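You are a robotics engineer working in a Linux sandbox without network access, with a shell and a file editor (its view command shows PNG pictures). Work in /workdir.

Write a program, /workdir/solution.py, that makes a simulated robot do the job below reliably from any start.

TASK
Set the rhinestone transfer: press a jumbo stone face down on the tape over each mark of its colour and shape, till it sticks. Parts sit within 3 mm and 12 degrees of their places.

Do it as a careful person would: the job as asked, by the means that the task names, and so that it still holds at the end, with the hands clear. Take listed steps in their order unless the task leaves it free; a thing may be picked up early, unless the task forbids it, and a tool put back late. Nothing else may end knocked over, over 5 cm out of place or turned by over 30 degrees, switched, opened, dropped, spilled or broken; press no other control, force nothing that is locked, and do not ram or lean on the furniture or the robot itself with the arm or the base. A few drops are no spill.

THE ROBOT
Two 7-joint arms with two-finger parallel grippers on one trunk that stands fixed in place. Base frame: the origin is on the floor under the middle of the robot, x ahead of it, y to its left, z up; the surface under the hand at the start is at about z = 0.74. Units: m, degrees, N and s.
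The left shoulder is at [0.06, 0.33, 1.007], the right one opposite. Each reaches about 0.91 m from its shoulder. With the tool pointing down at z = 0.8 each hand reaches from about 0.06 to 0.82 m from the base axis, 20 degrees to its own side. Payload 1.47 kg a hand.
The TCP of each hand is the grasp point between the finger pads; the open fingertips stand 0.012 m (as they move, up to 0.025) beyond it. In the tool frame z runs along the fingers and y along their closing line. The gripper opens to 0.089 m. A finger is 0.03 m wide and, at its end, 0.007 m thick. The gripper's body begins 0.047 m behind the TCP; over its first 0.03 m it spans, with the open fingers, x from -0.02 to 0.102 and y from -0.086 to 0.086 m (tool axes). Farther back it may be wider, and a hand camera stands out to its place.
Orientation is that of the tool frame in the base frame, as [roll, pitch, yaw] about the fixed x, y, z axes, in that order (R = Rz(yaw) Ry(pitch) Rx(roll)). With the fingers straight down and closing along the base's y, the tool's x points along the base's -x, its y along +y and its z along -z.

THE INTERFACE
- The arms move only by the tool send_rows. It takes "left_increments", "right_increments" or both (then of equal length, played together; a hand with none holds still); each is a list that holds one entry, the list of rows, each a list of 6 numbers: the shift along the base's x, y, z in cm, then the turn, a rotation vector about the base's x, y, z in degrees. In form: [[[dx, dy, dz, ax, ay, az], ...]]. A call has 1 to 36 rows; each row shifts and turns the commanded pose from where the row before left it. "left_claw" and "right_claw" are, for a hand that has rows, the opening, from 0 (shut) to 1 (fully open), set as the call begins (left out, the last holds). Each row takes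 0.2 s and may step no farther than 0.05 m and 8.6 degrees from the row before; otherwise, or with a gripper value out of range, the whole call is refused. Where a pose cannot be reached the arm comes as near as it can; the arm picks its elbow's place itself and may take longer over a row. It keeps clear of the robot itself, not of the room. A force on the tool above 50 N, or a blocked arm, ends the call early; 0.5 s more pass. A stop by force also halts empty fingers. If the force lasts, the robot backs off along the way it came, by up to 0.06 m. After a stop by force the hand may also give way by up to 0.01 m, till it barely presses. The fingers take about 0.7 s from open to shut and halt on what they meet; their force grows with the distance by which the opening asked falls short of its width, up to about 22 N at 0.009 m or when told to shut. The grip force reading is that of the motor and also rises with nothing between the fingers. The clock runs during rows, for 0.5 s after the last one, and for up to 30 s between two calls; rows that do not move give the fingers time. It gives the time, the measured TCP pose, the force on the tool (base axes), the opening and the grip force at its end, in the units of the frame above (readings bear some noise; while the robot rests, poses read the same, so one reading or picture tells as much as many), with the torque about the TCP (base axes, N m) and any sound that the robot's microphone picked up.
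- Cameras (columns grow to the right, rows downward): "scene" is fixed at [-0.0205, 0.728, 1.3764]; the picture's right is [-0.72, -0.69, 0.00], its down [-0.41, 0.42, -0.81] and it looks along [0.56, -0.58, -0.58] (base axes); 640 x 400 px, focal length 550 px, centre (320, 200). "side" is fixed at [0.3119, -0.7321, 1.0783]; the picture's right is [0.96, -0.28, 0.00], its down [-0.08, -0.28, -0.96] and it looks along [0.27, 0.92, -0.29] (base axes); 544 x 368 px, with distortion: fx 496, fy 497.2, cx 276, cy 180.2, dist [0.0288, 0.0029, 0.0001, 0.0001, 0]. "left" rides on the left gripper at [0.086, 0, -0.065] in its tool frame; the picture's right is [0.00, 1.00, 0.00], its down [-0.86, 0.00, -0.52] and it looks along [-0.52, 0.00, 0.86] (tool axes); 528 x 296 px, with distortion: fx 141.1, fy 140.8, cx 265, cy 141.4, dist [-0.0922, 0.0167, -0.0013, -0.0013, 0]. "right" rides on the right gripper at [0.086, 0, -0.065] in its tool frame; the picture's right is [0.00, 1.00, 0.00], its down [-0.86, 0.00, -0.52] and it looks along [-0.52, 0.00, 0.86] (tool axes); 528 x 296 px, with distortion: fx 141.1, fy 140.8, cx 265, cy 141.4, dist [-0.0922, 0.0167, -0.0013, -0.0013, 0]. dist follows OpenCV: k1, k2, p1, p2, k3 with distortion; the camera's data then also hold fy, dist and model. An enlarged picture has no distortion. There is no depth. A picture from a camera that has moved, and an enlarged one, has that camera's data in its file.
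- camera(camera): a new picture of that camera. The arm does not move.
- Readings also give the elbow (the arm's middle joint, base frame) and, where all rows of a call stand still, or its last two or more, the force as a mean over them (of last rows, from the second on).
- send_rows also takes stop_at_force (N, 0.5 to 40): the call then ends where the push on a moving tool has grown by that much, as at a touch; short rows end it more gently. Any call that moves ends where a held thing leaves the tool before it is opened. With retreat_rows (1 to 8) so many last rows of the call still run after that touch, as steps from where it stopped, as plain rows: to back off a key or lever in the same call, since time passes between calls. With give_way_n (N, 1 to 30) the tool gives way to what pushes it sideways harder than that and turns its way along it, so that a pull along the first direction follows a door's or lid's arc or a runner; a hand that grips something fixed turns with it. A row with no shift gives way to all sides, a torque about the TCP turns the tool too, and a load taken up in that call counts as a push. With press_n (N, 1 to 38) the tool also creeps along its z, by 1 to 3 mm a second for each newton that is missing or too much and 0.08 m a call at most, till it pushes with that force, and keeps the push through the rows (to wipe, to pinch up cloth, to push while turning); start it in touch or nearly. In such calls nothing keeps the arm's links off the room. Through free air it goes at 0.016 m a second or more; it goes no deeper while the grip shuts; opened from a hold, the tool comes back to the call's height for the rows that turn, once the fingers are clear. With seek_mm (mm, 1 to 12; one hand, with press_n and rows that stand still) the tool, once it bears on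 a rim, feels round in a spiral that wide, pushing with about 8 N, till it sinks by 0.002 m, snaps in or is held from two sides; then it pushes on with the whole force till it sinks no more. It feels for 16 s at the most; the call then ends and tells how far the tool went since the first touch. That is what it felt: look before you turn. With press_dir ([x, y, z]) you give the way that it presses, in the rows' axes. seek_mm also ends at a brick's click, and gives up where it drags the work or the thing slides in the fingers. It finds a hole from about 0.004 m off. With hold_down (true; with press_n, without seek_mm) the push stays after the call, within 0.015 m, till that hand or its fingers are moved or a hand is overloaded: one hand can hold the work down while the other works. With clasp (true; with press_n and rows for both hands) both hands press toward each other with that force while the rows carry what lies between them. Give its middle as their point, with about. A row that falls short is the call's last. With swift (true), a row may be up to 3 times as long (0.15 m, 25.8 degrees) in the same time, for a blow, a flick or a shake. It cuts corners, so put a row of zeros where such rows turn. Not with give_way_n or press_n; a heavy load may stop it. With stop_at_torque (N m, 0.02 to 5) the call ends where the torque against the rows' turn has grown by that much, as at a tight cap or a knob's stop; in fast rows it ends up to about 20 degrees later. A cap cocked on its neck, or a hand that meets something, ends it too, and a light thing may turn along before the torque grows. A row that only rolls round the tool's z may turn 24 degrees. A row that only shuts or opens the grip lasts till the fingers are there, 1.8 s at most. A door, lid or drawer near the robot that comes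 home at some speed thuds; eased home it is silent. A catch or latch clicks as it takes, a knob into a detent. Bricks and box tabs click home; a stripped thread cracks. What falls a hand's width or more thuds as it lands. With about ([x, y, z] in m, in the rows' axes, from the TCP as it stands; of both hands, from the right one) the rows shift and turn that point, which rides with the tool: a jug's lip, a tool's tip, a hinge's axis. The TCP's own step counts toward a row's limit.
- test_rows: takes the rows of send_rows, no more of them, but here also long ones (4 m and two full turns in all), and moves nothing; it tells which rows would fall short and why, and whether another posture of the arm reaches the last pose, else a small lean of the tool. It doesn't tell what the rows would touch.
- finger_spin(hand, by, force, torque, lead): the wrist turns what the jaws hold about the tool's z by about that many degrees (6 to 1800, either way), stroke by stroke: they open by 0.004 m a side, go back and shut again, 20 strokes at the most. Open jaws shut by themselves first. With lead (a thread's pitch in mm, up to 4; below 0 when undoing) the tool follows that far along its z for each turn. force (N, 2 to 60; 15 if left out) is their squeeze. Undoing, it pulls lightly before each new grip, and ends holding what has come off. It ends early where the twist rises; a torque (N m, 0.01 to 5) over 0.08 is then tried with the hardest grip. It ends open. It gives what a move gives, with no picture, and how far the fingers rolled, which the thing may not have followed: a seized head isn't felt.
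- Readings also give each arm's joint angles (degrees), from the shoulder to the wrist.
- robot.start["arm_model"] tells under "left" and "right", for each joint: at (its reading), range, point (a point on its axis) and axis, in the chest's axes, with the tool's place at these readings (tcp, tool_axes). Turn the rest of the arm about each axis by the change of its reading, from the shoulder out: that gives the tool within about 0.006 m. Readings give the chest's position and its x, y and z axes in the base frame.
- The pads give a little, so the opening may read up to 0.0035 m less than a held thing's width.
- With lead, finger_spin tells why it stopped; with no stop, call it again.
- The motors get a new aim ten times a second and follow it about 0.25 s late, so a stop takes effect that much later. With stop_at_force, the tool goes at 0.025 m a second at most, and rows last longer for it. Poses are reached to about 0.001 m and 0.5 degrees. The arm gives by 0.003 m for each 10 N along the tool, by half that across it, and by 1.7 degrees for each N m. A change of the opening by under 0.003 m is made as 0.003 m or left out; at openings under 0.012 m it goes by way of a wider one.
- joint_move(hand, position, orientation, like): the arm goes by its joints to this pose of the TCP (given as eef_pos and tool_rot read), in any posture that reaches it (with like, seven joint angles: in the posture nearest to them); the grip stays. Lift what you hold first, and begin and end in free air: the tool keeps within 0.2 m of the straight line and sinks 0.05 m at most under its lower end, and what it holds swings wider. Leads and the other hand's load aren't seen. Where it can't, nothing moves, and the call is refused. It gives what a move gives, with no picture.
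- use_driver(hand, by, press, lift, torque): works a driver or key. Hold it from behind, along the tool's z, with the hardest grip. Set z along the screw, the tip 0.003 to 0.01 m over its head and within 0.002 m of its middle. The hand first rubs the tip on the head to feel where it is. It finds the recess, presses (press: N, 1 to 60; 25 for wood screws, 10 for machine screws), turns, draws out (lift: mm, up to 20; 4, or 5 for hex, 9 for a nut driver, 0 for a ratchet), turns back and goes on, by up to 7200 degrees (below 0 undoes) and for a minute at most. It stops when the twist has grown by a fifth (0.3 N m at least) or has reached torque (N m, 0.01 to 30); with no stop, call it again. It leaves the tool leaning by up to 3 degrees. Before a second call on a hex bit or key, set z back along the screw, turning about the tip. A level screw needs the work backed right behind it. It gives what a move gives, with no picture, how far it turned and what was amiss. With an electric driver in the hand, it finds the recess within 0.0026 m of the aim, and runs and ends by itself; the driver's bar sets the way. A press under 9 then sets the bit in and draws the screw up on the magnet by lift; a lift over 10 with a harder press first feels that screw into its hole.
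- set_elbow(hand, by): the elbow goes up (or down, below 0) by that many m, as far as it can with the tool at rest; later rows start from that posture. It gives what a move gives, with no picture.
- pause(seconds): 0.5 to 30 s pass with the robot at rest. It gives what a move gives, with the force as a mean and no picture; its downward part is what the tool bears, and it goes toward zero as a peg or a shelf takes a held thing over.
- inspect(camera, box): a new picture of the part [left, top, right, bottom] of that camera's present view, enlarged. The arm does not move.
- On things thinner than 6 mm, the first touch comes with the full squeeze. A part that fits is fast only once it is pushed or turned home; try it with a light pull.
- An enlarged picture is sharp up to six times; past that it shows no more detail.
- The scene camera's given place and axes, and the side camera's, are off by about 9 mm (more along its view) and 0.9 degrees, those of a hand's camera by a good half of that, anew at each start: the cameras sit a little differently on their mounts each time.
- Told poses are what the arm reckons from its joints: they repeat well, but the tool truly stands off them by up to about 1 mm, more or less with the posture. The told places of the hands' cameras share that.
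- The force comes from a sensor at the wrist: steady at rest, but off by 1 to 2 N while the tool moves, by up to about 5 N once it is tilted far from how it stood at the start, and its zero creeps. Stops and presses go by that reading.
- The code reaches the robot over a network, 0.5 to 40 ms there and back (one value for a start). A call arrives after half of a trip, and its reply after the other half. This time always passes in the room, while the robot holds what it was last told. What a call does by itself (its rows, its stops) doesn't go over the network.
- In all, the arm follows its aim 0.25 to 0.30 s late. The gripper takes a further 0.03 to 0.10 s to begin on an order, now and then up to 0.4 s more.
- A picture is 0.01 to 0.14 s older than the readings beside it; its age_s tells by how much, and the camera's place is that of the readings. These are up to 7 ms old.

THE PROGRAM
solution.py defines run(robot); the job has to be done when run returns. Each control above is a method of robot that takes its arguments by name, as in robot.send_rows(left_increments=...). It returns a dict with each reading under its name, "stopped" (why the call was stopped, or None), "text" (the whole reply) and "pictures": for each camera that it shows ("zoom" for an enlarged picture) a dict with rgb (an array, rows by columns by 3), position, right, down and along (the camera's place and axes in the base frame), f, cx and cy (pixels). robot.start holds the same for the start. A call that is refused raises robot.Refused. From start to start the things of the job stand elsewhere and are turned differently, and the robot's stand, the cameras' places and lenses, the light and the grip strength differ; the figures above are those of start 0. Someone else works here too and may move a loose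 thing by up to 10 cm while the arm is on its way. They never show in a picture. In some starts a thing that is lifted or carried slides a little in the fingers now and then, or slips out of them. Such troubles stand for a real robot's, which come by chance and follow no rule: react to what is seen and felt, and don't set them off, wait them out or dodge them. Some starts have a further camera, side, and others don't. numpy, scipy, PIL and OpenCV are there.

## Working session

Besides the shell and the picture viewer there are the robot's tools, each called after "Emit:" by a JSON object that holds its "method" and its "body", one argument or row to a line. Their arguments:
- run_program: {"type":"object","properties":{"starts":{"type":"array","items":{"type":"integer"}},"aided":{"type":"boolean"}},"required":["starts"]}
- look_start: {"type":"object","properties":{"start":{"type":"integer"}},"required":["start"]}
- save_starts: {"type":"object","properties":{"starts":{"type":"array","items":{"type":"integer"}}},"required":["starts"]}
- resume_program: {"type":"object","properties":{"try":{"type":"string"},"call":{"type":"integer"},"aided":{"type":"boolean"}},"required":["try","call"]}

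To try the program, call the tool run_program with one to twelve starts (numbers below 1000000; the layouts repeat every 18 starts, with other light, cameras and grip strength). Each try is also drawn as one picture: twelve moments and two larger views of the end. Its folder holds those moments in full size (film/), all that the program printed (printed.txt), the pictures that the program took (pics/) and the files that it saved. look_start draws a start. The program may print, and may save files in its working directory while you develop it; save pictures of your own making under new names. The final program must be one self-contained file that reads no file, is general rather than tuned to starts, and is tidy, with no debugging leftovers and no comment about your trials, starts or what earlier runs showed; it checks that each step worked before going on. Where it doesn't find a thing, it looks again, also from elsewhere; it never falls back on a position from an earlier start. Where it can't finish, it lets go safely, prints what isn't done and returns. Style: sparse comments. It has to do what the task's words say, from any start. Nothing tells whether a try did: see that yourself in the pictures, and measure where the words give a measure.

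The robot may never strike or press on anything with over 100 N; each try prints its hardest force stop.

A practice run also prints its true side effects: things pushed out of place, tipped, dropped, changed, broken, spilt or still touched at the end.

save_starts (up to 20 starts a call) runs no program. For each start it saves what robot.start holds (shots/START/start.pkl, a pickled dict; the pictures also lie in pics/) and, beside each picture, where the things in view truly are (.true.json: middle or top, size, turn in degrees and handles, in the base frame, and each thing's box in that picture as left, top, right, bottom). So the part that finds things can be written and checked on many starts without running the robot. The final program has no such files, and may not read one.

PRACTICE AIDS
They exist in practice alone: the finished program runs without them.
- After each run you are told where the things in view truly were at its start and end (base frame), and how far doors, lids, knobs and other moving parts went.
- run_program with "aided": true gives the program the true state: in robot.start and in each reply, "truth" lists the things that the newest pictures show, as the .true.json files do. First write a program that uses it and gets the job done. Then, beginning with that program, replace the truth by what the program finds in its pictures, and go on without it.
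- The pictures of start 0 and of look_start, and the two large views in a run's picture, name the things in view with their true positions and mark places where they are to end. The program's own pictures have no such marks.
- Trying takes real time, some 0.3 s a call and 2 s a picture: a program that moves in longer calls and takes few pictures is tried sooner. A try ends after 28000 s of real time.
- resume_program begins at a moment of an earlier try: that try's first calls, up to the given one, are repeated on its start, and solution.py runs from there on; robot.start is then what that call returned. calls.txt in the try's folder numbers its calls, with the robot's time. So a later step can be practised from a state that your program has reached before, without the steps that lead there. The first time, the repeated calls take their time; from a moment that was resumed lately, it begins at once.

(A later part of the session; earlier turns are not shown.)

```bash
        self.placed.pop(mark, None)
        if norm(stone.xy - mark.xy) < 0.003 * slack and turned < 12 * slack:
            self.placed[mark] = stone
        else:
            self.stones.append(replace(stone.out_of(self.board), score=2))
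            print(f"A {mark.name} stone is {norm(stone.xy - mark.xy) * 1e3:.1f} mm and {turned:.0f} degrees off.")

    def set_held(self, mark):
        arm = self.arm
        target, sighting, hover = self.line_up(mark)
        bias = target.into(self.board).xy - mark.xy
        self.unsure = True
        self.press(self.lay(target, sighting, hover))
        arm.move(hover, opening=TAKE_OPENING)
        if not self.track_board():
            self.find_board()
            self.travel(arm.posed(at(mark.out_of(self.board).xy, CARRY_Z), hover.yaw))
            self.track_board()
        xy = mark.out_of(self.board).xy
        stone = study(arm.look(xy, SET_Z, 0.03), xy, SET_Z, reach=0.005, shapes=mark.kind[1:])
        if stone.score < 0.25:
            raise Trouble(f"no stone shows on a {mark.name} mark")
        stone = stone.into(self.board)
        log("check", err=(stone.xy - bias - mark.xy) * 1e3, angle=wrap(stone.angle - mark.angle), score=stone.score)
        self.judge(mark, replace(stone, kind=mark.kind, xy=stone.xy - bias), 0.7)
        self.unsure = False

    def step(self, mark):
        """Moves one stone: onto the mark if it can, else to a handier place."""
        option = None if self.unsure else self.choose(mark)
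        if option is None:
            self.survey()
            option = self.choose(mark)
        if option is None:
            raise Trouble(f"no {mark.name} stone was found")
        stone, arm = option
        self.use(arm)
        stone.failures += 1
        clutter = self.examine(stone)
        yaw, ahead, direct = self.plan_grip(stone, clutter, mark if stone.kind == mark.kind else None)
        log("take " + arm.hand[0] + " " + stone.name, n=self.marks.index(mark), xy=stone.xy * 1e3, z=stone.z * 1e3, yaw=yaw, ahead=ahead * 1e3, direct=direct, t=arm.reading["t"])
        self.take(stone, yaw, ahead)
        self.set_held(mark) if direct else self.put_aside()

    def recover(self):
        """After trouble: up, and what is still held goes down on a bare place."""
        for _ in range(3):
            try:
                if self.held is not None and self.arm.opening < 0.012:
                    self.held, self.unsure = None, True
                self.arm.lift()
                if self.held is not None:
                    self.put_aside()
                return
            except Trouble as trouble:
                print(f"While recovering, {trouble}.")

    def review(self):
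        """Measures every set stone once more, from two sides."""
        self.use(min(self.arms, key=lambda a: norm(self.board[:2] - a.shoulder[:2])))
        arm, sightings = self.arm, {mark: [] for mark in self.placed}
        self.find_board()
        for swing in (30, 130):
            self.travel(arm.plain(self.board[:2], BOARD_Z + 0.13, swing), FULL_OPENING)
            if not self.track_board():
                raise Trouble("the board's edges do not show")
            for mark, found in sightings.items():
                xy = mark.out_of(self.board).xy
                found.append(study(arm.look(xy, SET_Z, 0.03), xy, SET_Z, reach=0.005).into(self.board))
        for mark, found in sightings.items():
            good = [s for s in found if s.score > 0.25 and s.kind[0] in (None, mark.kind[0])]
            if good:
                angle = max(good, key=lambda s: s.score).angle
                self.judge(mark, Spot(mark.kind, np.mean([s.xy for s in good], 0), angle, SET_Z), 0.9)
            else:
                del self.placed[mark]
                self.unsure = True
        log("review", err=[norm(s.xy - m.xy) * 1e3 for m, s in self.placed.items()], angle=[wrap(s.angle - m.angle) for m, s in self.placed.items() if not m.is_round])

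    def work(self):
        sights = []
        for arm in self.arms:
            arm.park()
        for arm in self.arms:
            self.use(arm)
            sights += self.calibrate()
        self.marks = setting_order(find_marks(sights))
        self.survey()
        for _ in range(3):
            for mark in self.marks:
                for _ in range(6):
                    if mark not in self.placed:
                        self.attempt(self.step, mark)
            if self.attempt(self.review) and len(self.placed) == len(self.marks):
                return

    def attempt(self, action, *arguments):
        try:
            action(*arguments)
            return True
        except Trouble as trouble:
            print(f"Trying again: {trouble}.")
            self.recover()
            return False


def run(robot):
    job = Job(robot)
    try:
        job.work()
    except (Trouble, robot.Refused) as trouble:
        print(f"Giving up: {trouble}.")
    if job.arm is not None:
        job.recover()
        job.attempt(job.arm.park)
    missing = [mark.name for mark in job.marks if mark not in job.placed]
    if job.marks and not missing:
        print(f"All {len(job.marks)} stones are set.")
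    else:
        print("Not done:", ", ".join(missing) or "the marks were not read.")
E
cat > src/z_dev.py <<'E'


# ================= development only
import pickle as _pickle, sys as _sys, traceback as _tb, builtins as _b
_LOG, _LINES = [], []
def log(tag, **values):
    _LINES.append(f"[{len(_LOG)}] " + tag + " " + " ".join(f"{k}={np.round(np.asarray(v, float), 2 if k == 'score' else 1).tolist()}" for k, v in values.items()))
def print(*a):
    _b.print(f"[{len(_LOG)}]", *a); _LINES.append(f"[{len(_LOG)}] !! " + " ".join(map(str, a)))
_view = Arm.view
def _logged(self, picture):
    v = _view(self, picture)
    if picture is not self.lens:
        f = _sys._getframe(1); names = []
        while f and len(names) < 5: names.append(f.f_code.co_name); f = f.f_back
        _LOG.append(dict(hand=self.hand, tool=v.tool, opening=v.opening, fix=self.fix.copy(), cast=self.cast.copy(), stack=names, t=self.reading["t"],
                         picture={k: x for k, x in picture.items() if k != "rgb"}, board=_JOB[0].board if _JOB else None,
                         png=cv2.imencode(".png", picture["rgb"])[1]))
    return v
Arm.view = _logged
_JOB = []
_init = Job.__init__
def _init2(self, robot):
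    _init(self, robot); _JOB.append(self)
Job.__init__ = _init2
_survey = Job.survey
def _survey2(self):
    _survey(self)
    _LINES.append(f"[{len(_LOG)}] survey " + " ".join(f"{s.kind[0][0]}{s.kind[1][0]}{s.score}({s.xy[0]*1e3:.0f},{s.xy[1]*1e3:.0f},{s.z*1e3-749:.0f})" for s in sorted(self.stones, key=lambda s: s.kind)))
Job.survey = _survey2
_run = run
def run(robot):
    try:
        _run(robot)
        if "after" in globals(): after(robot, _JOB[0])
    except Exception:
        print(_tb.format_exc())
    finally:
        _pickle.dump(_LOG, open("views.pkl", "wb"))
        open("log.txt", "w").write("\n".join(_LINES) + "\n")
        _b.print(*[l for l in _LINES if " review " in l][-1:])
E
python3 - <<'E'
s=open('off.py').read()
s=s.replace('d["fix"]); v.d=d','d["fix"],d.get("cast",0)); v.d=d').replace("    return m\n","    m.HANDS=('left','right'); m.log=lambda *a,**k:None\n    return m\n")
open('off.py','w').write(s)
s=open('t4.py').read()
s=s.replace('L.find_marks(C[:3],pose)','L.find_marks([(v,pose) for v in C])')
s+='''
order=L.setting_order(M)
for k,m in enumerate(order):
    print(m.name,(m.xy*1e3).round(),round(1e3*L.finger_room(L.rims(order[:k]),m.waist,L.YAWS[L.askew(m,L.YAWS)<20],L.AHEADS,0.0245).max(),1))
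ims=[]
for s in (1,4,7,13):
    D=dataset(L,14,s)
    T=L.Table([v for v in D['V'] if v.d['tag']=='survey'],D['left'][1])
    im=np.dstack([np.clip(T.free*3000,0,255),(T.inward>0)*160,(T.free==0)*255]).astype(np.uint8)[::-1,::-1].copy(); ims.append(im)
mont(ims,'v/m1.png',2,1.4)
'''
open('t4.py','w').write(s)
E
python3 t4.py; ./build.sh src/z_dev.py
```

```text
1 left 20 1.4 brbrbrbrbrbrbrbrbrbrororororororororgdgd score 0.76 0.82 [180, 19]
1 right 20 1.5 brbrbrbrbrbrbrbrbrbrororororororororgdgd score 0.73 0.83 [180, 20]
2 left 20 1.2 brbrbrbrbrbrbrbrbrbrororororororororgdgd score 0.61 0.76 [180, 20]
2 right 20 1.3 brbrbrbrbrbrbrbrbrbrororororororororgdgd score 0.75 0.84 [180, 19]
4 left 20 1.2 brbrbrbrbrbrbrbrbrbrororororororororgdgd score 0.68 0.80 [181, 20]
4 right 20 1.2 brbrbrbrbrbrbrbrbrbrororororororororgdgd score 0.74 0.83 [180, 19]
7 left 20 1.2 brbrbrbrbrbrbrbrbrbrororororororororgdgd score 0.62 0.71 [180, 20]
7 right 20 1.2 brbrbrbrbrbrbrbrbrbrororororororororgdgd score 0.66 0.80 [180, 20]
11 left 20 1.2 brbrbrbrbrbrbrbrbrbrororororororororgdgd score 0.63 0.77 [180, 20]
11 right 20 1.2 brbrbrbrbrbrbrbrbrbrororororororororgdgd score 0.61 0.77 [180, 20]
13 left 20 1.1 brbrbrbrbrbrbrbrbrbrororororororororgdgd score 0.69 0.82 [180, 20]
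13 right 20 1.1 brbrbrbrbrbrbrbrbrbrororororororororgdgd score 0.78 0.86 [180, 20]
[[-16.1, 44.6], [-16.2, 17.6], [-16.2, -9.4], [-16.2, -36.4], [-43.1, 44.6], [-68.8, 37.1], [-68.9, 10.3], [-43.2, 2.8], [-58.0, -19.7], [-75.6, -39.7], [21.7, 44.6], [48.7, 44.6], [75.7, 44.6], [75.7, 17.6], [75.7, -9.4], [75.7, -36.4], [21.6, 6.8], [48.7, 6.8], [-28.7, -67.5], [28.8, -63.3]] [0.5 0.3 0.5 0.2 0.9 0.2 0.2 0.2 0.3 0.3 0.3 0.4]
blue round [-16.  18.] 20.0
blue round [-16.  45.] 11.5
blue round [-16.  -9.] 11.7
blue round [-16. -36.] 11.5
blue round [-43.   3.] 10.0
blue round [-69.  10.] 11.6
blue round [-69.  37.] 11.3
blue round [-43.  45.] 3.1
blue round [-58. -20.] 8.3
blue round [-76. -40.] 11.5
orange round [ 75. -36.] 20.0
orange round [75. -9.] 11.5
orange round [75. 18.] 11.7
orange round [75. 45.] 11.5
orange round [48.  7.] 10.2
orange round [48. 45.] 7.9
orange round [21. 45.] 8.3
orange round [21.  7.] 7.9
green drop [-29. -67.] 2.4
green drop [ 29. -63.] 20.0
```

View /workdir/v/m1.png

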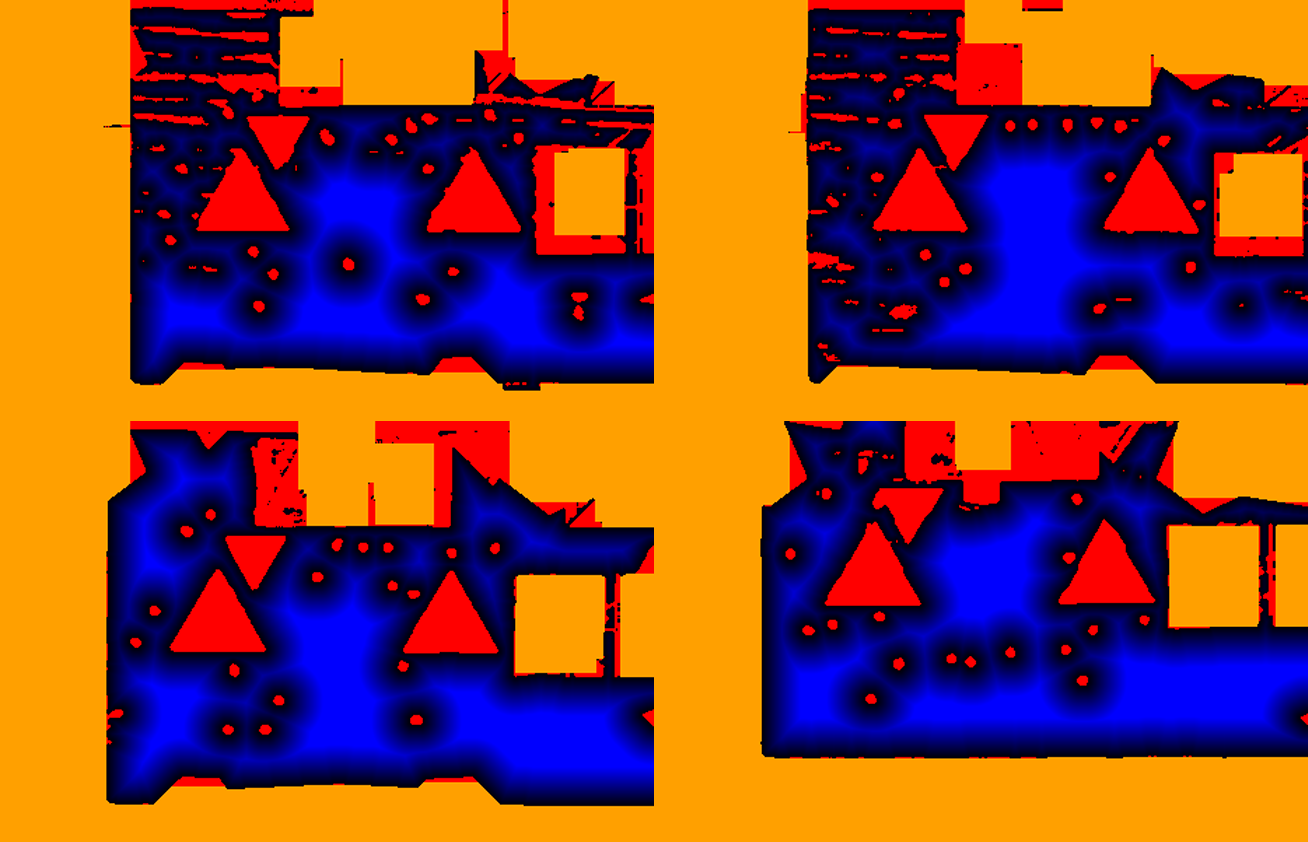

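```bash
cd /workdir; ls; ls src runs; wc -l src/*; cat build.sh; cat src/a_head.py src/b_view.py
```

```text
__pycache__
build.sh
collect.py
ds.py
ex1.py
exlib.py
mont.py
off.py
pics
pr.sh
runs
shots
solution.py
src
start0
t1.py
t2.py
t3.py
t4.py
up.py
v
runs:
002_start0
003_start7
004_start0
005_start0
006_start0
007_start0
008_start0
009_start0
010_start0
011_start0
012_start0
013_start0
014_start1
014_start11
014_start13
014_start2
014_start4
014_start7
015_start1

src:
a_head.py
b_view.py
c_board.py
d_stones.py
e_room.py
m_arm.py
p_job.py
z_dev.py
   54 src/a_head.py
   87 src/b_view.py
   89 src/c_board.py
  175 src/d_stones.py
   85 src/e_room.py
  188 src/m_arm.py
  430 src/p_job.py
   41 src/z_dev.py
 1149 total
#!/bin/bash
# build.sh [extra files]: concatenates the parts into solution.py
cd /workdir; cat src/[a-y]_*.py "$@" > solution.py; python3 -m py_compile solution.py
"""Sets the rhinestone transfer: a stone of the right colour and shape on every mark of the sheet."""
from dataclasses import dataclass, field, replace

import cv2
import numpy as np
from scipy import ndimage, optimize
from scipy.spatial.transform import Rotation

# The parts (m). Hues are bearings of (red, blue) against green, in the order of the instruction card.
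TABLE_Z, BOARD_Z = 0.74, 0.752
SHEET_SIZE, FRAME = np.array([0.226, 0.186]), 0.007
STONE_R, STONE_H, DROP_HALF = 0.010, 0.009, np.array([0.014, 0.009])
LOOSE_Z, SET_Z = TABLE_Z + STONE_H, BOARD_Z + STONE_H
HUES = {"blue": 110, "orange": -40, "green": -145, "purple": 55}
SHAPES = ("round", "drop")

# The gripper and how it is used (m, degrees, N).
TIP, FINGER_HALF, FINGER_THICK, FULL_OPENING = 0.025, 0.015, 0.0075, 0.0887
TAKE_OPENING, RELEASE, BITE = 0.03, 0.0045, 0.0055
CARRY_Z, LOOK_Z, HIGH_Z = 0.785, 0.83, 1.0
SLIGHT_LEAN, MOST_LEAN = 5, 24
TOUCH, PRESS = 1.6, 8
DOWN = Rotation.from_euler("y", 180, degrees=True)


class Trouble(Exception):
    """A step did not work out."""


def unit(degrees):
    a = np.radians(degrees)
    return np.stack([np.cos(a), np.sin(a)], -1)


def turn(points, degrees):
    c, s = unit(degrees)
    return np.asarray(points) @ np.array([[c, s], [-s, c]])


def bearing(v):
    return np.degrees(np.arctan2(v[1], v[0]))


def wrap(degrees):
    return (degrees + 180) % 360 - 180


def at(xy, z):
    xy = np.asarray(xy, float)
    return np.concatenate([xy, np.broadcast_to(z, xy.shape[:-1])[..., None]], -1)


def norm(v):
    return np.linalg.norm(v, axis=-1)

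# ---------------------------------------------------------------- pictures

class View:
    """A hand camera's picture; `fix` (turn, shift in camera axes) corrects the camera's told place."""

    def __init__(self, picture, tool, opening, fix, cast):
        self.picture, self.tool, self.opening = picture, tool, opening
        self.image = np.log(picture["rgb"].astype(np.float32) + 12) - np.float32(cast)
        self.mount(fix)

    def mount(self, fix):
        p = self.picture
        told = Rotation.from_matrix(np.array([p["right"], p["down"], p["along"]]).T)
        self.axes = (told * Rotation.from_rotvec(fix[:3])).as_matrix()
        self.eye = p["position"] + told.apply(fix[3:])

    def pixels(self, points):
        p = self.picture
        q = (points - self.eye) @ self.axes
        depth = np.maximum(q[..., 2], 1e-3)
        x, y = np.clip(q[..., 0] / depth, -9, 9), np.clip(q[..., 1] / depth, -9, 9)
        if "dist" in p:
            k1, k2, p1, p2, k3 = p["dist"]
            r2 = x * x + y * y
            s = 1 + r2 * (k1 + r2 * (k2 + r2 * k3))
            x, y = x * s + 2 * p1 * x * y + p2 * (r2 + 2 * x * x), y * s + p1 * (r2 + 2 * y * y) + 2 * p2 * x * y
        return np.stack([p["f"] * x + p["cx"], p.get("fy", p["f"]) * y + p["cy"]], -1)

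    def onto(self, ray, z):
        """Where rays, given in camera axes, meet the level z."""
        d = ray @ self.axes.T
        return self.eye[:2] + d[..., :2] * ((z - self.eye[2]) / d[..., 2:])

    def middle(self, z):
        p = self.picture
        rows, columns = self.image.shape[:2]
        return self.onto(np.array([columns / 2 - p["cx"], rows / 2 - p["cy"], p["f"]]), z)

    def hidden(self, points):
        """True where the camera's own gripper may cover a point."""
        origin, axes = self.tool
        eye, d = (self.eye - origin) @ axes, (points - self.eye) @ axes
        hit = eye + d * ((eye[0] - 0.021) / np.maximum(-d[..., :1], 1e-6))
        half = self.opening / 2 + np.interp(hit[..., 2], [-0.035, -0.01, 0.025], [0.075, 0.024, 0.013])
        return (hit[..., 2] < -0.035) | ((hit[..., 2] < TIP + 0.002) & (np.abs(hit[..., 1]) < half))

    def sample(self, points):
        """Log colours at an array of points, and which of them lie in the picture."""
        uv = self.pixels(points).astype(np.float32) - 0.5
        rows, columns = self.image.shape[:2]
        inside = (uv[..., 0] > 0) & (uv[..., 0] < columns - 1) & (uv[..., 1] > 0) & (uv[..., 1] < rows - 1)
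        return cv2.remap(self.image, uv[..., 0], uv[..., 1], cv2.INTER_LINEAR, None, cv2.BORDER_REPLICATE), inside

    def plan(self, grid, z):
        """The picture as seen from straight above on the level z, and where it is valid."""
        points = at(grid.xy, z)
        colours, inside = self.sample(points)
        return colours, inside & ~self.hidden(points)


class Grid:
    """A level raster; rows run along its x, columns along its y."""

    def __init__(self, centre, half, step, yaw=0.0):
        self.centre, self.step, self.yaw = np.array(centre, float), step, yaw
        self.middle = np.round(np.broadcast_to(half, 2) / step).astype(int)
        self.xy = self.place(np.moveaxis(np.indices(2 * self.middle + 1), 0, -1))

    def place(self, index):
        return self.centre + turn((np.asarray(index) - self.middle) * self.step, self.yaw)

    def read(self, layer, xy):
        index = (turn(xy - self.centre, -self.yaw) / self.step + self.middle).astype(np.float32)
        flat = index.reshape(-1, index.shape[-2], 2)
        values = cv2.remap(layer, flat[..., 1], flat[..., 0], cv2.INTER_LINEAR, None, cv2.BORDER_REPLICATE)
        return values.reshape(index.shape[:-1] + layer.shape[2:])


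def peak(score):
    return np.unravel_index(np.argmax(score), score.shape)


def chroma(colours):
    """Red and blue against green."""
    return colours[..., ::2] - colours[..., 1:2]
```

```bash
cd /workdir; cat src/c_board.py src/d_stones.py
```

```text
# ---------------------------------------------------------------- the board

def spot_sheet(view, size):
    """The light sheet in its dark frame: place and yaw (up to a half turn), or None."""
    grid = Grid((0.55, 0), (0.45, 0.6), 0.0015)
    colours, valid = view.plan(grid, BOARD_Z)
    grey = colours.max(-1)
    for limit in np.percentile(grey[valid], 70) - np.array([0.7, 0.5, 0.9, 0.35]):
        light = ((grey > limit) & valid).astype(np.uint8)
        for outline in cv2.findContours(light, cv2.RETR_LIST, cv2.CHAIN_APPROX_SIMPLE)[0]:
            centre, sides, angle = cv2.minAreaRect(outline[..., ::-1].copy())
            if norm(np.sort(sides)[::-1] * grid.step - size) < 0.025:
                pose = fit_sheet(view, [*grid.place(centre), angle + 90 * (sides[1] > sides[0])], size, 0.012, 0.005)
                if pose is not None:
                    return pose
    return None


def sheet_outline(size):
    """Points along the sheet's edges in its own axes, and their outward normals."""
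    along = np.linspace(-0.46, 0.46, 24)[:, None]
    normals = np.round(unit(np.array([0, 90, 180, 270])))
    points = [(n / 2 + along * n[::-1]) * size for n in normals]
    return np.concatenate(points), np.repeat(normals, len(along), 0)


def trace_sheet(view, pose, size, reach):
    """Rays to the sheet's edge where it shows within `reach`, their normals, and the normals of all places tried."""
    points, normals = sheet_outline(size)
    offsets = np.arange(-reach - 0.003, reach + 0.003, 0.0002)
    line = at(pose[:2] + turn(points[:, None] + normals[:, None] * offsets[:, None], pose[2]), BOARD_Z)
    colours, inside = view.sample(line)
    usable = (inside & ~view.hidden(line)).all(1)
    grey = np.exp(colours).mean(-1)
    fall = -ndimage.gaussian_filter1d(grey, 3, axis=1, order=1)
    contrast = np.pad(grey[:, :-25] / grey[:, 25:], ((0, 0), (12, 13)))
    each, k = np.arange(len(line)), np.argmax(fall * (contrast > 1.6), 1)
    found = usable & (contrast[each, k] > 1.6)
    rays = (line[each, k] - view.eye) @ view.axes
    return rays[found], normals[found], normals[usable]


def edge_errors(view, rays, normals, pose, size):
    local = turn(view.onto(rays, BOARD_Z) - pose[:2], -pose[2])
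    return (local * normals).sum(1) - np.abs(normals) @ size / 2


def fit_sheet(view, pose, size, reach, tolerance=0.0015):
    """The sheet's pose refined on one picture; None if its edges are not there."""
    pose = start = np.array(pose, float)
    for span in (reach, 2 * tolerance):
        rays, normals, tried = trace_sheet(view, pose, size, span)
        pose = optimize.least_squares(
            lambda p: np.r_[edge_errors(view, rays, normals, p, size), (p - start) * [0.05, 0.05, 2e-4]] * 1e3,
            pose, loss="soft_l1", f_scale=0.5, x_scale=[1e-3, 1e-3, 0.5]).x
    close = np.abs(edge_errors(view, rays, normals, pose, size)) < tolerance
    support = np.abs(normals[close]).sum(0)
    return pose if (support >= np.maximum(0.5 * np.abs(tried).sum(0), 7)).all() else None


def adjust(views, pose, size):
    """The camera's correction, the sheet's pose and size that fit these views, and the worst view's misfit."""
    spread = np.array([0.01] * 3 + [0.005] * 3 + [1, 1, 100, 0.005, 0.005])
    start = guess = np.r_[np.zeros(6), pose, size]

    def errors(p):
        for view in views:
            view.mount(p[:6])
        return [edge_errors(view, *trace[:2], p[6:9], p[9:]) * 1e3 for view, trace in zip(views, traces)]

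    for reach in (0.02, 0.005, 0.002):
        traces = [trace_sheet(view, guess[6:9], guess[9:], reach) for view in views]
        guess = optimize.least_squares(lambda p: np.r_[np.concatenate(errors(p)), (p - start) / spread], guess,
                                       loss="cauchy", f_scale=reach * 150, x_scale=np.minimum(spread, 0.01)).x
        misfit = max(np.percentile(np.abs(e), 70) if len(e) > 15 else np.inf for e in errors(guess))
    return guess[:6], guess[6:9], guess[9:], misfit / 1e3


def colour_cast(views, pose, size):
    points, normals = sheet_outline(size)
    margin = at(pose[:2] + turn(points - 0.003 * normals, pose[2]), BOARD_Z)[None]
    white = np.median(np.concatenate([colours[inside] for colours, inside in (v.sample(margin) for v in views)]), 0)
    return white - white[1]


def past_board(xy, pose):
    """How far outside the board a point lies; below 0 on it."""
    return (np.abs(turn(xy - pose[:2], -pose[2])) - SHEET_SIZE / 2 - FRAME).max(-1)


# ---------------------------------------------------------------- stones and marks

@dataclass(eq=False)
class Spot:
    """A stone (z is the height of its back) or a mark; `angle` is where a drop points."""
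    kind: tuple
    xy: np.ndarray
    angle: float
    z: float = 0.0
    score: float = 0.0
    eye: np.ndarray = None
    failures: int = 0

    @property
    def name(self):
        return "%s %s" % self.kind

    @property
    def is_round(self):
        return self.kind[1] == "round"

    @property
    def rim(self):
        return self.xy + turn(outline(self.kind[1])[0], self.angle)

    @property
    def waist(self):
        return self.xy if self.is_round else self.xy - unit(self.angle) * DROP_HALF[0] / 3

    def on_level(self, z):
        """The same sighting, taken to lie on another level."""
        stretch = (z - self.eye[2]) / (self.z - self.eye[2])
        return replace(self, xy=self.eye[:2] + (self.xy - self.eye[:2]) * stretch, z=z)

    def into(self, frame):
        """In the axes of a frame given as x, y, yaw."""
        return replace(self, xy=turn(self.xy - frame[:2], -frame[2]), angle=self.angle - frame[2])

    def out_of(self, frame):
        return replace(self, xy=frame[:2] + turn(self.xy, frame[2]), angle=self.angle + frame[2])


def outline(shape):
    """Points round a stone's girdle and their outward normals."""
    t = np.radians(np.linspace(0, 360, 32, endpoint=False) + 5.6)
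    if shape == "round":
        points = STONE_R * np.c_[np.cos(t), np.sin(t)]
    else:
        t = t + 0.35 * np.sin(t)
        points = np.c_[np.cos(t), np.sin(t) * np.sin(t / 2) / 0.77] * DROP_HALF
    normals = turn(np.roll(points, -1, 0) - np.roll(points, 1, 0), -90)
    return points, normals / norm(normals)[:, None]


def unlike(a, b):
    """Colour distance that makes little of shadows."""
    d = a - b
    return np.sqrt((chroma(d) ** 2).sum(-1) + (0.5 * d.mean(-1)) ** 2)


def colour_name(tint):
    name = min(HUES, key=lambda n: abs(wrap(bearing(tint) - HUES[n])))
    return name if norm(tint) > 0.12 and abs(wrap(bearing(tint) - HUES[name])) < 35 else None


def back_edge(band):
    """How well an outline parts a plain back from the ring round it."""
    inner, outer = band(0.6, -0.0011), band(0.6, 0.0011)
    back = inner.mean(-2, keepdims=True)
    return (np.sqrt(unlike(outer, inner) + 0.05) - 0.22 - 0.7 * unlike(inner, back)).mean(-1)


def mark_edge(band):
    """How well an outline parts a mark's dark border from the tape."""
    inner, outer = band(1.15, -0.0008), band(1.15, 0.0011)
    step = outer.min(-1) - inner.min(-1)
    return (step / (abs(step) + 0.2)).mean(-1)


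def match(grid, smooth, xy, shape, measure, reach):
    """Place, angle and score of the outline near xy that does best by this measure."""
    points, normals = outline(shape)
    angle, step, swing = 0.0, 0.0007, 15.0
    shifts, turns = round(reach / step), np.arange(24)

    def band(scale, offset):
        probes = np.stack([turn(points * scale + normals * offset, a) for a in angles])
        return grid.read(smooth, probes[:, None] + places[:, None])

    for _ in range(4):
        places = xy + step * (np.indices([2 * shifts + 1] * 2).reshape(2, -1).T - shifts)
        angles = [0.0] if shape == "round" else angle + swing * turns
        score = measure(band)
        a, p = peak(score)
        xy, angle = places[p], angles[a]
        shifts, turns, step, swing = 2, np.arange(-2, 3), step / 2.2, swing / 2.2
    return xy, angle, float(score.max())


def identify(grid, colours, xy, measure, reach, shapes=SHAPES):
    """The stone or mark near xy, with its shape and colour."""
    smooth = cv2.GaussianBlur(colours, None, 0.0003 / grid.step)
    (xy, angle, score), shape = max(((match(grid, smooth, xy, s, measure, reach), s) for s in shapes),
                                    key=lambda m: m[0][2])
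    tints = chroma(grid.read(smooth, xy + turn(outline(shape)[0] * 0.82, angle)))
    tint = tints.mean(0)
    even = np.mean(tints @ tint > 0.25 * tint @ tint) > 0.7
    return Spot((colour_name(tint) if even else None, shape), xy, angle, score=score)


def study(view, xy, z, measure=back_edge, reach=0.002, shapes=SHAPES):
    grid = Grid(xy, 0.019 + reach, 0.00025)
    return replace(identify(grid, view.plan(grid, z)[0], xy, measure, reach, shapes), z=z, eye=view.eye)


def find_stones(view, grid, z):
    """Face-down stones near the level z: a plain grey back ringed by the stone's colour."""
    colours, valid = view.plan(grid, z)
    smooth = cv2.GaussianBlur(colours, None, 0.0006 / grid.step)
    core = cv2.GaussianBlur(colours, None, 0.0016 / grid.step)
    margin = ndimage.distance_transform_edt(np.pad(valid, 1))[1:-1, 1:-1] * grid.step
    rows, columns = np.nonzero((norm(chroma(core)) < 0.2) & (margin > 0.0095))

    def around(radius, count):
        steps = np.round(unit(np.arange(count) * 360 / count) * radius / grid.step).astype(int)
        return smooth[rows + steps[:, :1], columns + steps[:, 1:]]

    ring, middle = around(0.008, 12), core[rows, columns]
    score = (np.sort(np.minimum(unlike(ring, middle), 0.6), 0)[1:7].mean(0) - unlike(around(0.0035, 6), middle).mean(0)
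             - 0.5 * norm(chroma(middle))) * (norm(chroma(ring.mean(0) - middle)) > 0.06)
    stones, places = [], grid.xy[rows, columns]
    while len(score) and score.max() > 0.15:
        xy = places[np.argmax(score)]
        score[norm(places - xy) < 0.012] = 0
        stones.append(study(view, xy, z))
    return [s for s in stones if s.score > 0.3]


def merge(sightings):
    """One stone for each cluster of sightings, its height found from where their rays meet."""
    clusters = []
    for s in sorted(sightings, key=lambda s: -s.score):
        home = next((c for c in clusters if norm(c[0].xy - s.xy) < 0.011), None)
        clusters.append([s]) if home is None else home.append(s)
    stones = []
    for cluster in clusters:
        kinds = [s.kind for s in cluster if s.kind[0]]
        if not kinds:
            continue
        kind = max(kinds, key=kinds.count)
        levels = cluster[0].z + np.arange(-0.008, 0.016, 0.00025)
        scatter = [np.var([s.on_level(z).xy for s in cluster], axis=0).sum() + 1e-3 * (z - cluster[0].z) ** 2 for z in levels]
        z = levels[np.argmin(scatter)]
        z = next((level for level in (LOOSE_Z, SET_Z) if abs(z - level) < 0.002), z)
        if LOOSE_Z - 0.005 < z < SET_Z + 0.007:
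            angle = bearing(sum(unit(s.angle) * s.score for s in cluster if s.kind[1] == kind[1]))
            stones.append(Spot(kind, np.median([s.on_level(z).xy for s in cluster], 0), angle, z, len(cluster)))
    return stones


def find_marks(sights):
    """The sheet's marks in its own axes, from pairs of a view and the sheet's pose."""
    grid = Grid((0, 0), SHEET_SIZE / 2, 0.0004)
    plans = [view.plan(Grid(pose[:2], SHEET_SIZE / 2, grid.step, pose[2]), BOARD_Z) for view, pose in sights]
    weights = [valid[..., None] * np.exp(4 * norm(chroma(c)) - 2 * c.mean(-1))[..., None] for c, valid in plans]
    colours = sum(w * c for w, (c, _) in zip(weights, plans)) / (sum(weights) + 1e-20)
    tinted = cv2.GaussianBlur(np.minimum(norm(chroma(colours)), 0.15), None, 0.005 / grid.step)
    marks = []
    while tinted.max() > 0.08:
        xy = grid.place(peak(tinted))
        marks.append(identify(grid, colours, xy, mark_edge, 0.005))
        tinted[norm(grid.xy - (marks[-1].xy + xy) / 2) < 0.017] = 0
    return [m for m in marks if m.score > 0.42 and m.kind[0]]
```

```bash
cd /workdir; cat src/e_room.py src/m_arm.py
```

```text
# ---------------------------------------------------------------- room for the hand

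YAWS = np.arange(0, 360, 4.0)
AHEADS = np.linspace(-0.008, 0.008, 9)
# Corners of the fingers, knuckles and camera: ahead, aside and height from the fingertips.
HAND = np.array([(ahead, side * aside, height) for side in (1, -1) for ahead, aside, height in (
    (0.015, 0.025, 0), (-0.015, 0.025, 0), (0.02, 0.06, 0.05), (-0.02, 0.06, 0.05), (-0.105, 0.03, 0.07))])


def finger_room(points, waist, yaws, aheads, opening):
    """Gap from the fingers to the points, for each yaw and each place of a stone's waist along the pads."""
    near = points[norm(points - waist) < 0.05] - waist
    inner, outer = DROP_HALF[1], opening / 2 + FINGER_THICK
    along = np.abs((unit(yaws) @ near.T)[:, None] + aheads[:, None]) - FINGER_HALF
    across = np.abs(np.abs(unit(yaws + 90) @ near.T) - (inner + outer) / 2)[:, None] - (outer - inner) / 2
    gap = np.hypot(np.maximum(along, 0), np.maximum(across, 0)) + np.minimum(np.maximum(along, across), 0)
    return gap.min(-1, initial=0.02)


def rims(spots):
    return np.concatenate([np.zeros((0, 2))] + [s.rim for s in spots])


def askew(spot, yaws):
    """Degrees by which the pads miss a drop's long axis."""
    return np.abs(wrap(2 * (yaws - spot.angle))) / 2 * (not spot.is_round)


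def setting_order(marks):
    """Colour by colour, the longest row first, and so that the fingers keep the most room."""
    def row(a, b):
        return [m for m in marks if m.kind == a.kind and abs((m.xy - a.xy) @ unit(bearing(b.xy - a.xy) + 90)) < 0.002]

    def room(mark):
        others = rims(m for m in left if m is not mark)
        return finger_room(others, mark.waist, YAWS[askew(mark, YAWS) < 20], AHEADS, 2 * STONE_R + RELEASE).max()

    def later(mark):
        stem = max((row(a, b) for a in marks for b in marks if a.kind == b.kind == mark.kind), key=len)
        return list(HUES).index(mark.kind[0]), mark not in stem

    stage = {mark: later(mark) for mark in marks}
    left, order = list(marks), []
    while left:
        order.insert(0, max(left, key=lambda m: (stage[m], room(m))))
        left.remove(order[0])
    return order


class Table:
    """Where the table is bare, and where wide things stand that may be tall."""

    def __init__(self, views, board):
        self.grid = Grid((0.55, 0), (0.45, 0.7), 0.003)
        self.wood = np.median(np.concatenate([chroma(c[valid]) for c, valid in
                                              (view.plan(self.grid, TABLE_Z) for view in views)]), 0)
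        bare, seen = self.votes(views, self.grid, TABLE_Z)
        covered = ndimage.median_filter(bare <= seen / 2, 3) & (past_board(self.grid.xy, board) > 0.01)
        tall = ndimage.minimum_filter(covered, round(0.115 / self.grid.step) | 1)
        tall = ndimage.maximum_filter(tall, round(0.115 / self.grid.step) | 1)
        self.free = ndimage.distance_transform_edt(~covered) * self.grid.step
        inward = ndimage.distance_transform_edt(tall) - ndimage.distance_transform_edt(~tall)
        self.inward = np.float32(inward * self.grid.step)

    def votes(self, views, grid, z):
        plans = [view.plan(grid, z) for view in views]
        return (sum(valid & (norm(chroma(c) - self.wood) < 0.5 * norm(self.wood)) for c, valid in plans),
                sum(valid.astype(int) for _, valid in plans))

    def clutter(self, views, stone):
        """Points of whatever lies round a stone on the table."""
        grid = Grid(stone.xy, 0.05, 0.001)
        bare, seen = self.votes(views, grid, stone.z)
        points = grid.xy[ndimage.binary_opening((bare == 0) & (seen > 0), iterations=2)]
        return points[norm(points[:, None] - (stone.xy + 0.5 * (stone.rim - stone.xy))).min(1, initial=1) > 0.0095]

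    def is_tall(self, xy):
        return self.grid.read(self.inward, xy[None])[0] > 0

    def overhang(self, tips, yaws):
        """How far the hand reaches over tall things; these slope back, so its higher parts may do so more."""
        xy = tips[:, None, :2] + HAND[:, :1] * unit(yaws)[:, None] + HAND[:, 1:2] * unit(yaws + 90)[:, None]
        return (self.grid.read(self.inward, xy) - 0.35 * (tips[:, 2:] + HAND[:, 2] - BOARD_Z)).max(1)


# ---------------------------------------------------------------- the arms

@dataclass
class Pose:
    """`tip` lies between the fingertips. At yaw 0 the camera is on the robot's side; `lean` tips the fingers."""
    tip: np.ndarray
    yaw: float
    lean: np.ndarray = field(default_factory=lambda: np.zeros(2))

    @property
    def rotation(self):
        lean = Rotation.from_rotvec([self.lean[1], -self.lean[0], 0], degrees=True)
        return lean * Rotation.from_euler("z", self.yaw, degrees=True) * DOWN

    @property
    def tcp(self):
        return self.tip - self.rotation.apply([0, 0, TIP])

    @property
    def frame(self):
        return np.array([*self.tip[:2], self.yaw])

    def at_height(self, z):
        return replace(self, tip=at(self.tip[:2], z))

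    def at_least(self, z):
        return self.at_height(max(z, self.tip[2]))

    def toward(self, other, t):
        return Pose(self.tip + t * (other.tip - self.tip), self.yaw + t * (other.yaw - self.yaw),
                    self.lean + t * (other.lean - self.lean))


class Arm:
    def __init__(self, robot, hand):
        self.robot, self.hand, self.reading = robot, hand, robot.start
        self.side = 1 if hand == "left" else -1
        model = robot.start["arm_model"][hand]
        joints = np.array(model["point"])
        self.shoulder = joints[0] + robot.start["chest position"]
        self.span = norm(joints[3] - joints[0]) + norm(joints[4] - joints[3]) - 0.014
        self.wrist_back = (model["tcp"] - joints[5]) @ np.array(model["tool_axes"])[2] + TIP
        self.wrist_aside = np.sqrt(norm(model["tcp"] - joints[5]) ** 2 - (self.wrist_back - TIP) ** 2)
        self.lens, self.start_tool = robot.start["pictures"][hand], self.tool
        self.fix, self.cast, self.sheet_size = np.zeros(6), np.zeros(3), SHEET_SIZE
        self.aim = Pose(np.zeros(3), 0.0)
        self.aim = self.pose
        self.aim.yaw = self.unwound(self.aim.yaw, self.aim.tip, around=150)

    @property
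    def tool(self):
        axes = Rotation.from_euler("xyz", self.reading[self.hand + "_tool_rot"], degrees=True).as_matrix()
        return np.array(self.reading[self.hand + "_eef_pos"]), axes

    @property
    def pose(self):
        origin, axes = self.tool
        z = axes[:, 2]
        lean = unit(bearing(z)) * np.degrees(np.arctan2(norm(z[:2]), -z[2]))
        forward = -(Pose(origin, 0, -lean).rotation * DOWN.inv()).apply(axes[:, 0])
        return Pose(origin + TIP * z, self.aim.yaw + wrap(bearing(forward) - self.aim.yaw), lean)

    @property
    def opening(self):
        return self.reading[self.hand + "_opening"]

    @property
    def push(self):
        return self.reading[self.hand + "_wrist_force"][2]

    def outward(self, xy):
        return bearing(xy[:2] - self.shoulder[:2])

    def unwound(self, yaw, xy, around=180):
        """The yaw, give or take full turns, that lies within the wrist's range there."""
        middle = self.outward(xy) + self.side * around
        return middle + wrap(yaw - middle)

    def swing(self, yaw, xy):
        """The wrist's turn from its stop, 0 to 360 degrees."""
        return self.side * (yaw - self.outward(xy)) % 360

    def reaches(self, pose):
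        z = pose.rotation.apply([0, 0, 1])
        v = pose.tip - self.wrist_back * z - self.shoulder
        return np.hypot(v @ z, norm(np.cross(v, z)) - self.wrist_aside) <= self.span

    def posed(self, tip, yaw, toward=None):
        """A pose that leans no more than the reach asks for."""
        way = unit(self.outward(tip) if toward is None else toward)
        for lean in range(41):
            pose = Pose(np.array(tip, float), self.unwound(yaw, tip), way * lean)
            if self.reaches(pose):
                break
        return pose

    def plain(self, xy, z, swing=25):
        return self.posed(at(xy, z), self.outward(np.array(xy)) + self.side * swing)

    def lean_for(self, xy):
        return norm(self.plain(xy, CARRY_Z).lean)

    def send(self, rows, opening=None, **options):
        options[self.hand + "_increments"] = [np.asarray(rows, float).tolist()]
        if opening is not None:
            options[self.hand + "_claw"] = min(1.0, opening / FULL_OPENING)
        self.reading = self.robot.send_rows(**options)
        return self.reading["stopped"]

    def rows(self, poses, step):
        rows, before = [], self.aim
        for pose in poses:
            swing = abs(pose.yaw - before.yaw) + norm(pose.lean - before.lean)
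            count = int(max(norm(pose.tcp - before.tcp) / step, swing / 8)) + 1
            path = [before.toward(pose, k / count) for k in range(count + 1)]
            rows += [np.r_[(b.tcp - a.tcp) * 100, (b.rotation * a.rotation.inv()).as_rotvec(degrees=True)]
                     for a, b in zip(path, path[1:])]
            before = pose
        return rows

    def move(self, *poses, opening=None, step=0.035, wait=1):
        rows = self.rows(poses, step) + [np.zeros(6)] * wait
        for k in range(0, len(rows), 36):
            if self.send(rows[k:k + 36], opening):
                self.aim = self.pose
                raise Trouble(f"the {self.hand} arm was stopped: {self.reading['stopped']}")
        goal, pose = poses[-1], self.pose
        self.aim = goal.toward(pose, 0.2)
        if norm(pose.tip - goal.tip) > 0.004 or abs(pose.yaw - goal.yaw) > 3:
            self.aim = pose
            raise Trouble(f"the {self.hand} arm did not get to {goal.tip.round(3)}")

    def lift(self, opening=None):
        self.move(self.aim.at_least(CARRY_Z), opening=opening, step=0.012)

    def park(self):
        """Out of the way, with the elbow up, which keeps the joints far from their stops."""
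        rest = self.plain((0.38, self.side * 0.45), HIGH_Z)
        self.move(self.aim.at_least(HIGH_Z - 0.1), rest, opening=FULL_OPENING)
        if abs(self.reading[self.hand + "_joint angles"][2]) > 25:
            try:
                self.reading = self.robot.joint_move(
                    hand=self.hand, position=rest.tcp.tolist(), like=[-15, -25, 0, 130, 0, 70, -150],
                    orientation=rest.rotation.as_euler("xyz", degrees=True).tolist())
            except self.robot.Refused as refusal:
                print(f"The {self.hand} arm keeps its posture: {refusal}")

    def feel(self, z, step):
        """Sinks to z or till it touches something, and tells whether it did. A touch in free air does not repeat."""
        before = np.inf
        for _ in range(6):
            depth = self.aim.tip[2] - z
            count = int(np.clip(np.ceil(depth / step), 1, 36))
            stopped = self.send([[0, 0, -depth / count * 100, 0, 0, 0]] * count, stop_at_force=TOUCH)
            self.aim = self.aim.at_height(self.pose.tip[2] if stopped else z)
            if not stopped or before - self.aim.tip[2] < 0.0006:
                break
            before = self.aim.tip[2]
        return bool(stopped)

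    def set_fingers(self, opening):
        self.send([np.zeros(6)] * 3, opening)

    def view(self, picture):
        return View(picture, self.tool, self.opening, self.fix, self.cast)

    def whole(self):
        return self.view(self.robot.camera(camera=self.hand)["pictures"][self.hand])

    def zoom(self, box):
        return self.view(self.robot.inspect(camera=self.hand, box=[int(v) for v in box])["pictures"]["zoom"])

    def look(self, xy, z, radius):
        """An enlarged picture of what lies within `radius` of a point."""
        origin, axes = self.tool
        points = at(xy + radius * unit(np.arange(0, 360, 30)), z)
        start_origin, start_axes = self.start_tool
        uv = self.view(self.lens).pixels(start_origin + (points - origin) @ axes @ start_axes.T)
        limit = np.array(self.lens["rgb"].shape[1::-1])
        low = np.clip(uv.min(0), 0, limit - 30)
        return self.zoom([*low, *np.clip(uv.max(0), low + 30, limit)])

    def tiles(self):
        """Four enlarged pictures of what lies under the hand."""
        size = np.tile(self.lens["rgb"].shape[1::-1], 2)
        return [self.zoom(np.array([u, v, u + 0.32, v + 0.32]) * size) for u in (0.2, 0.48) for v in (0, 0.27)]
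```

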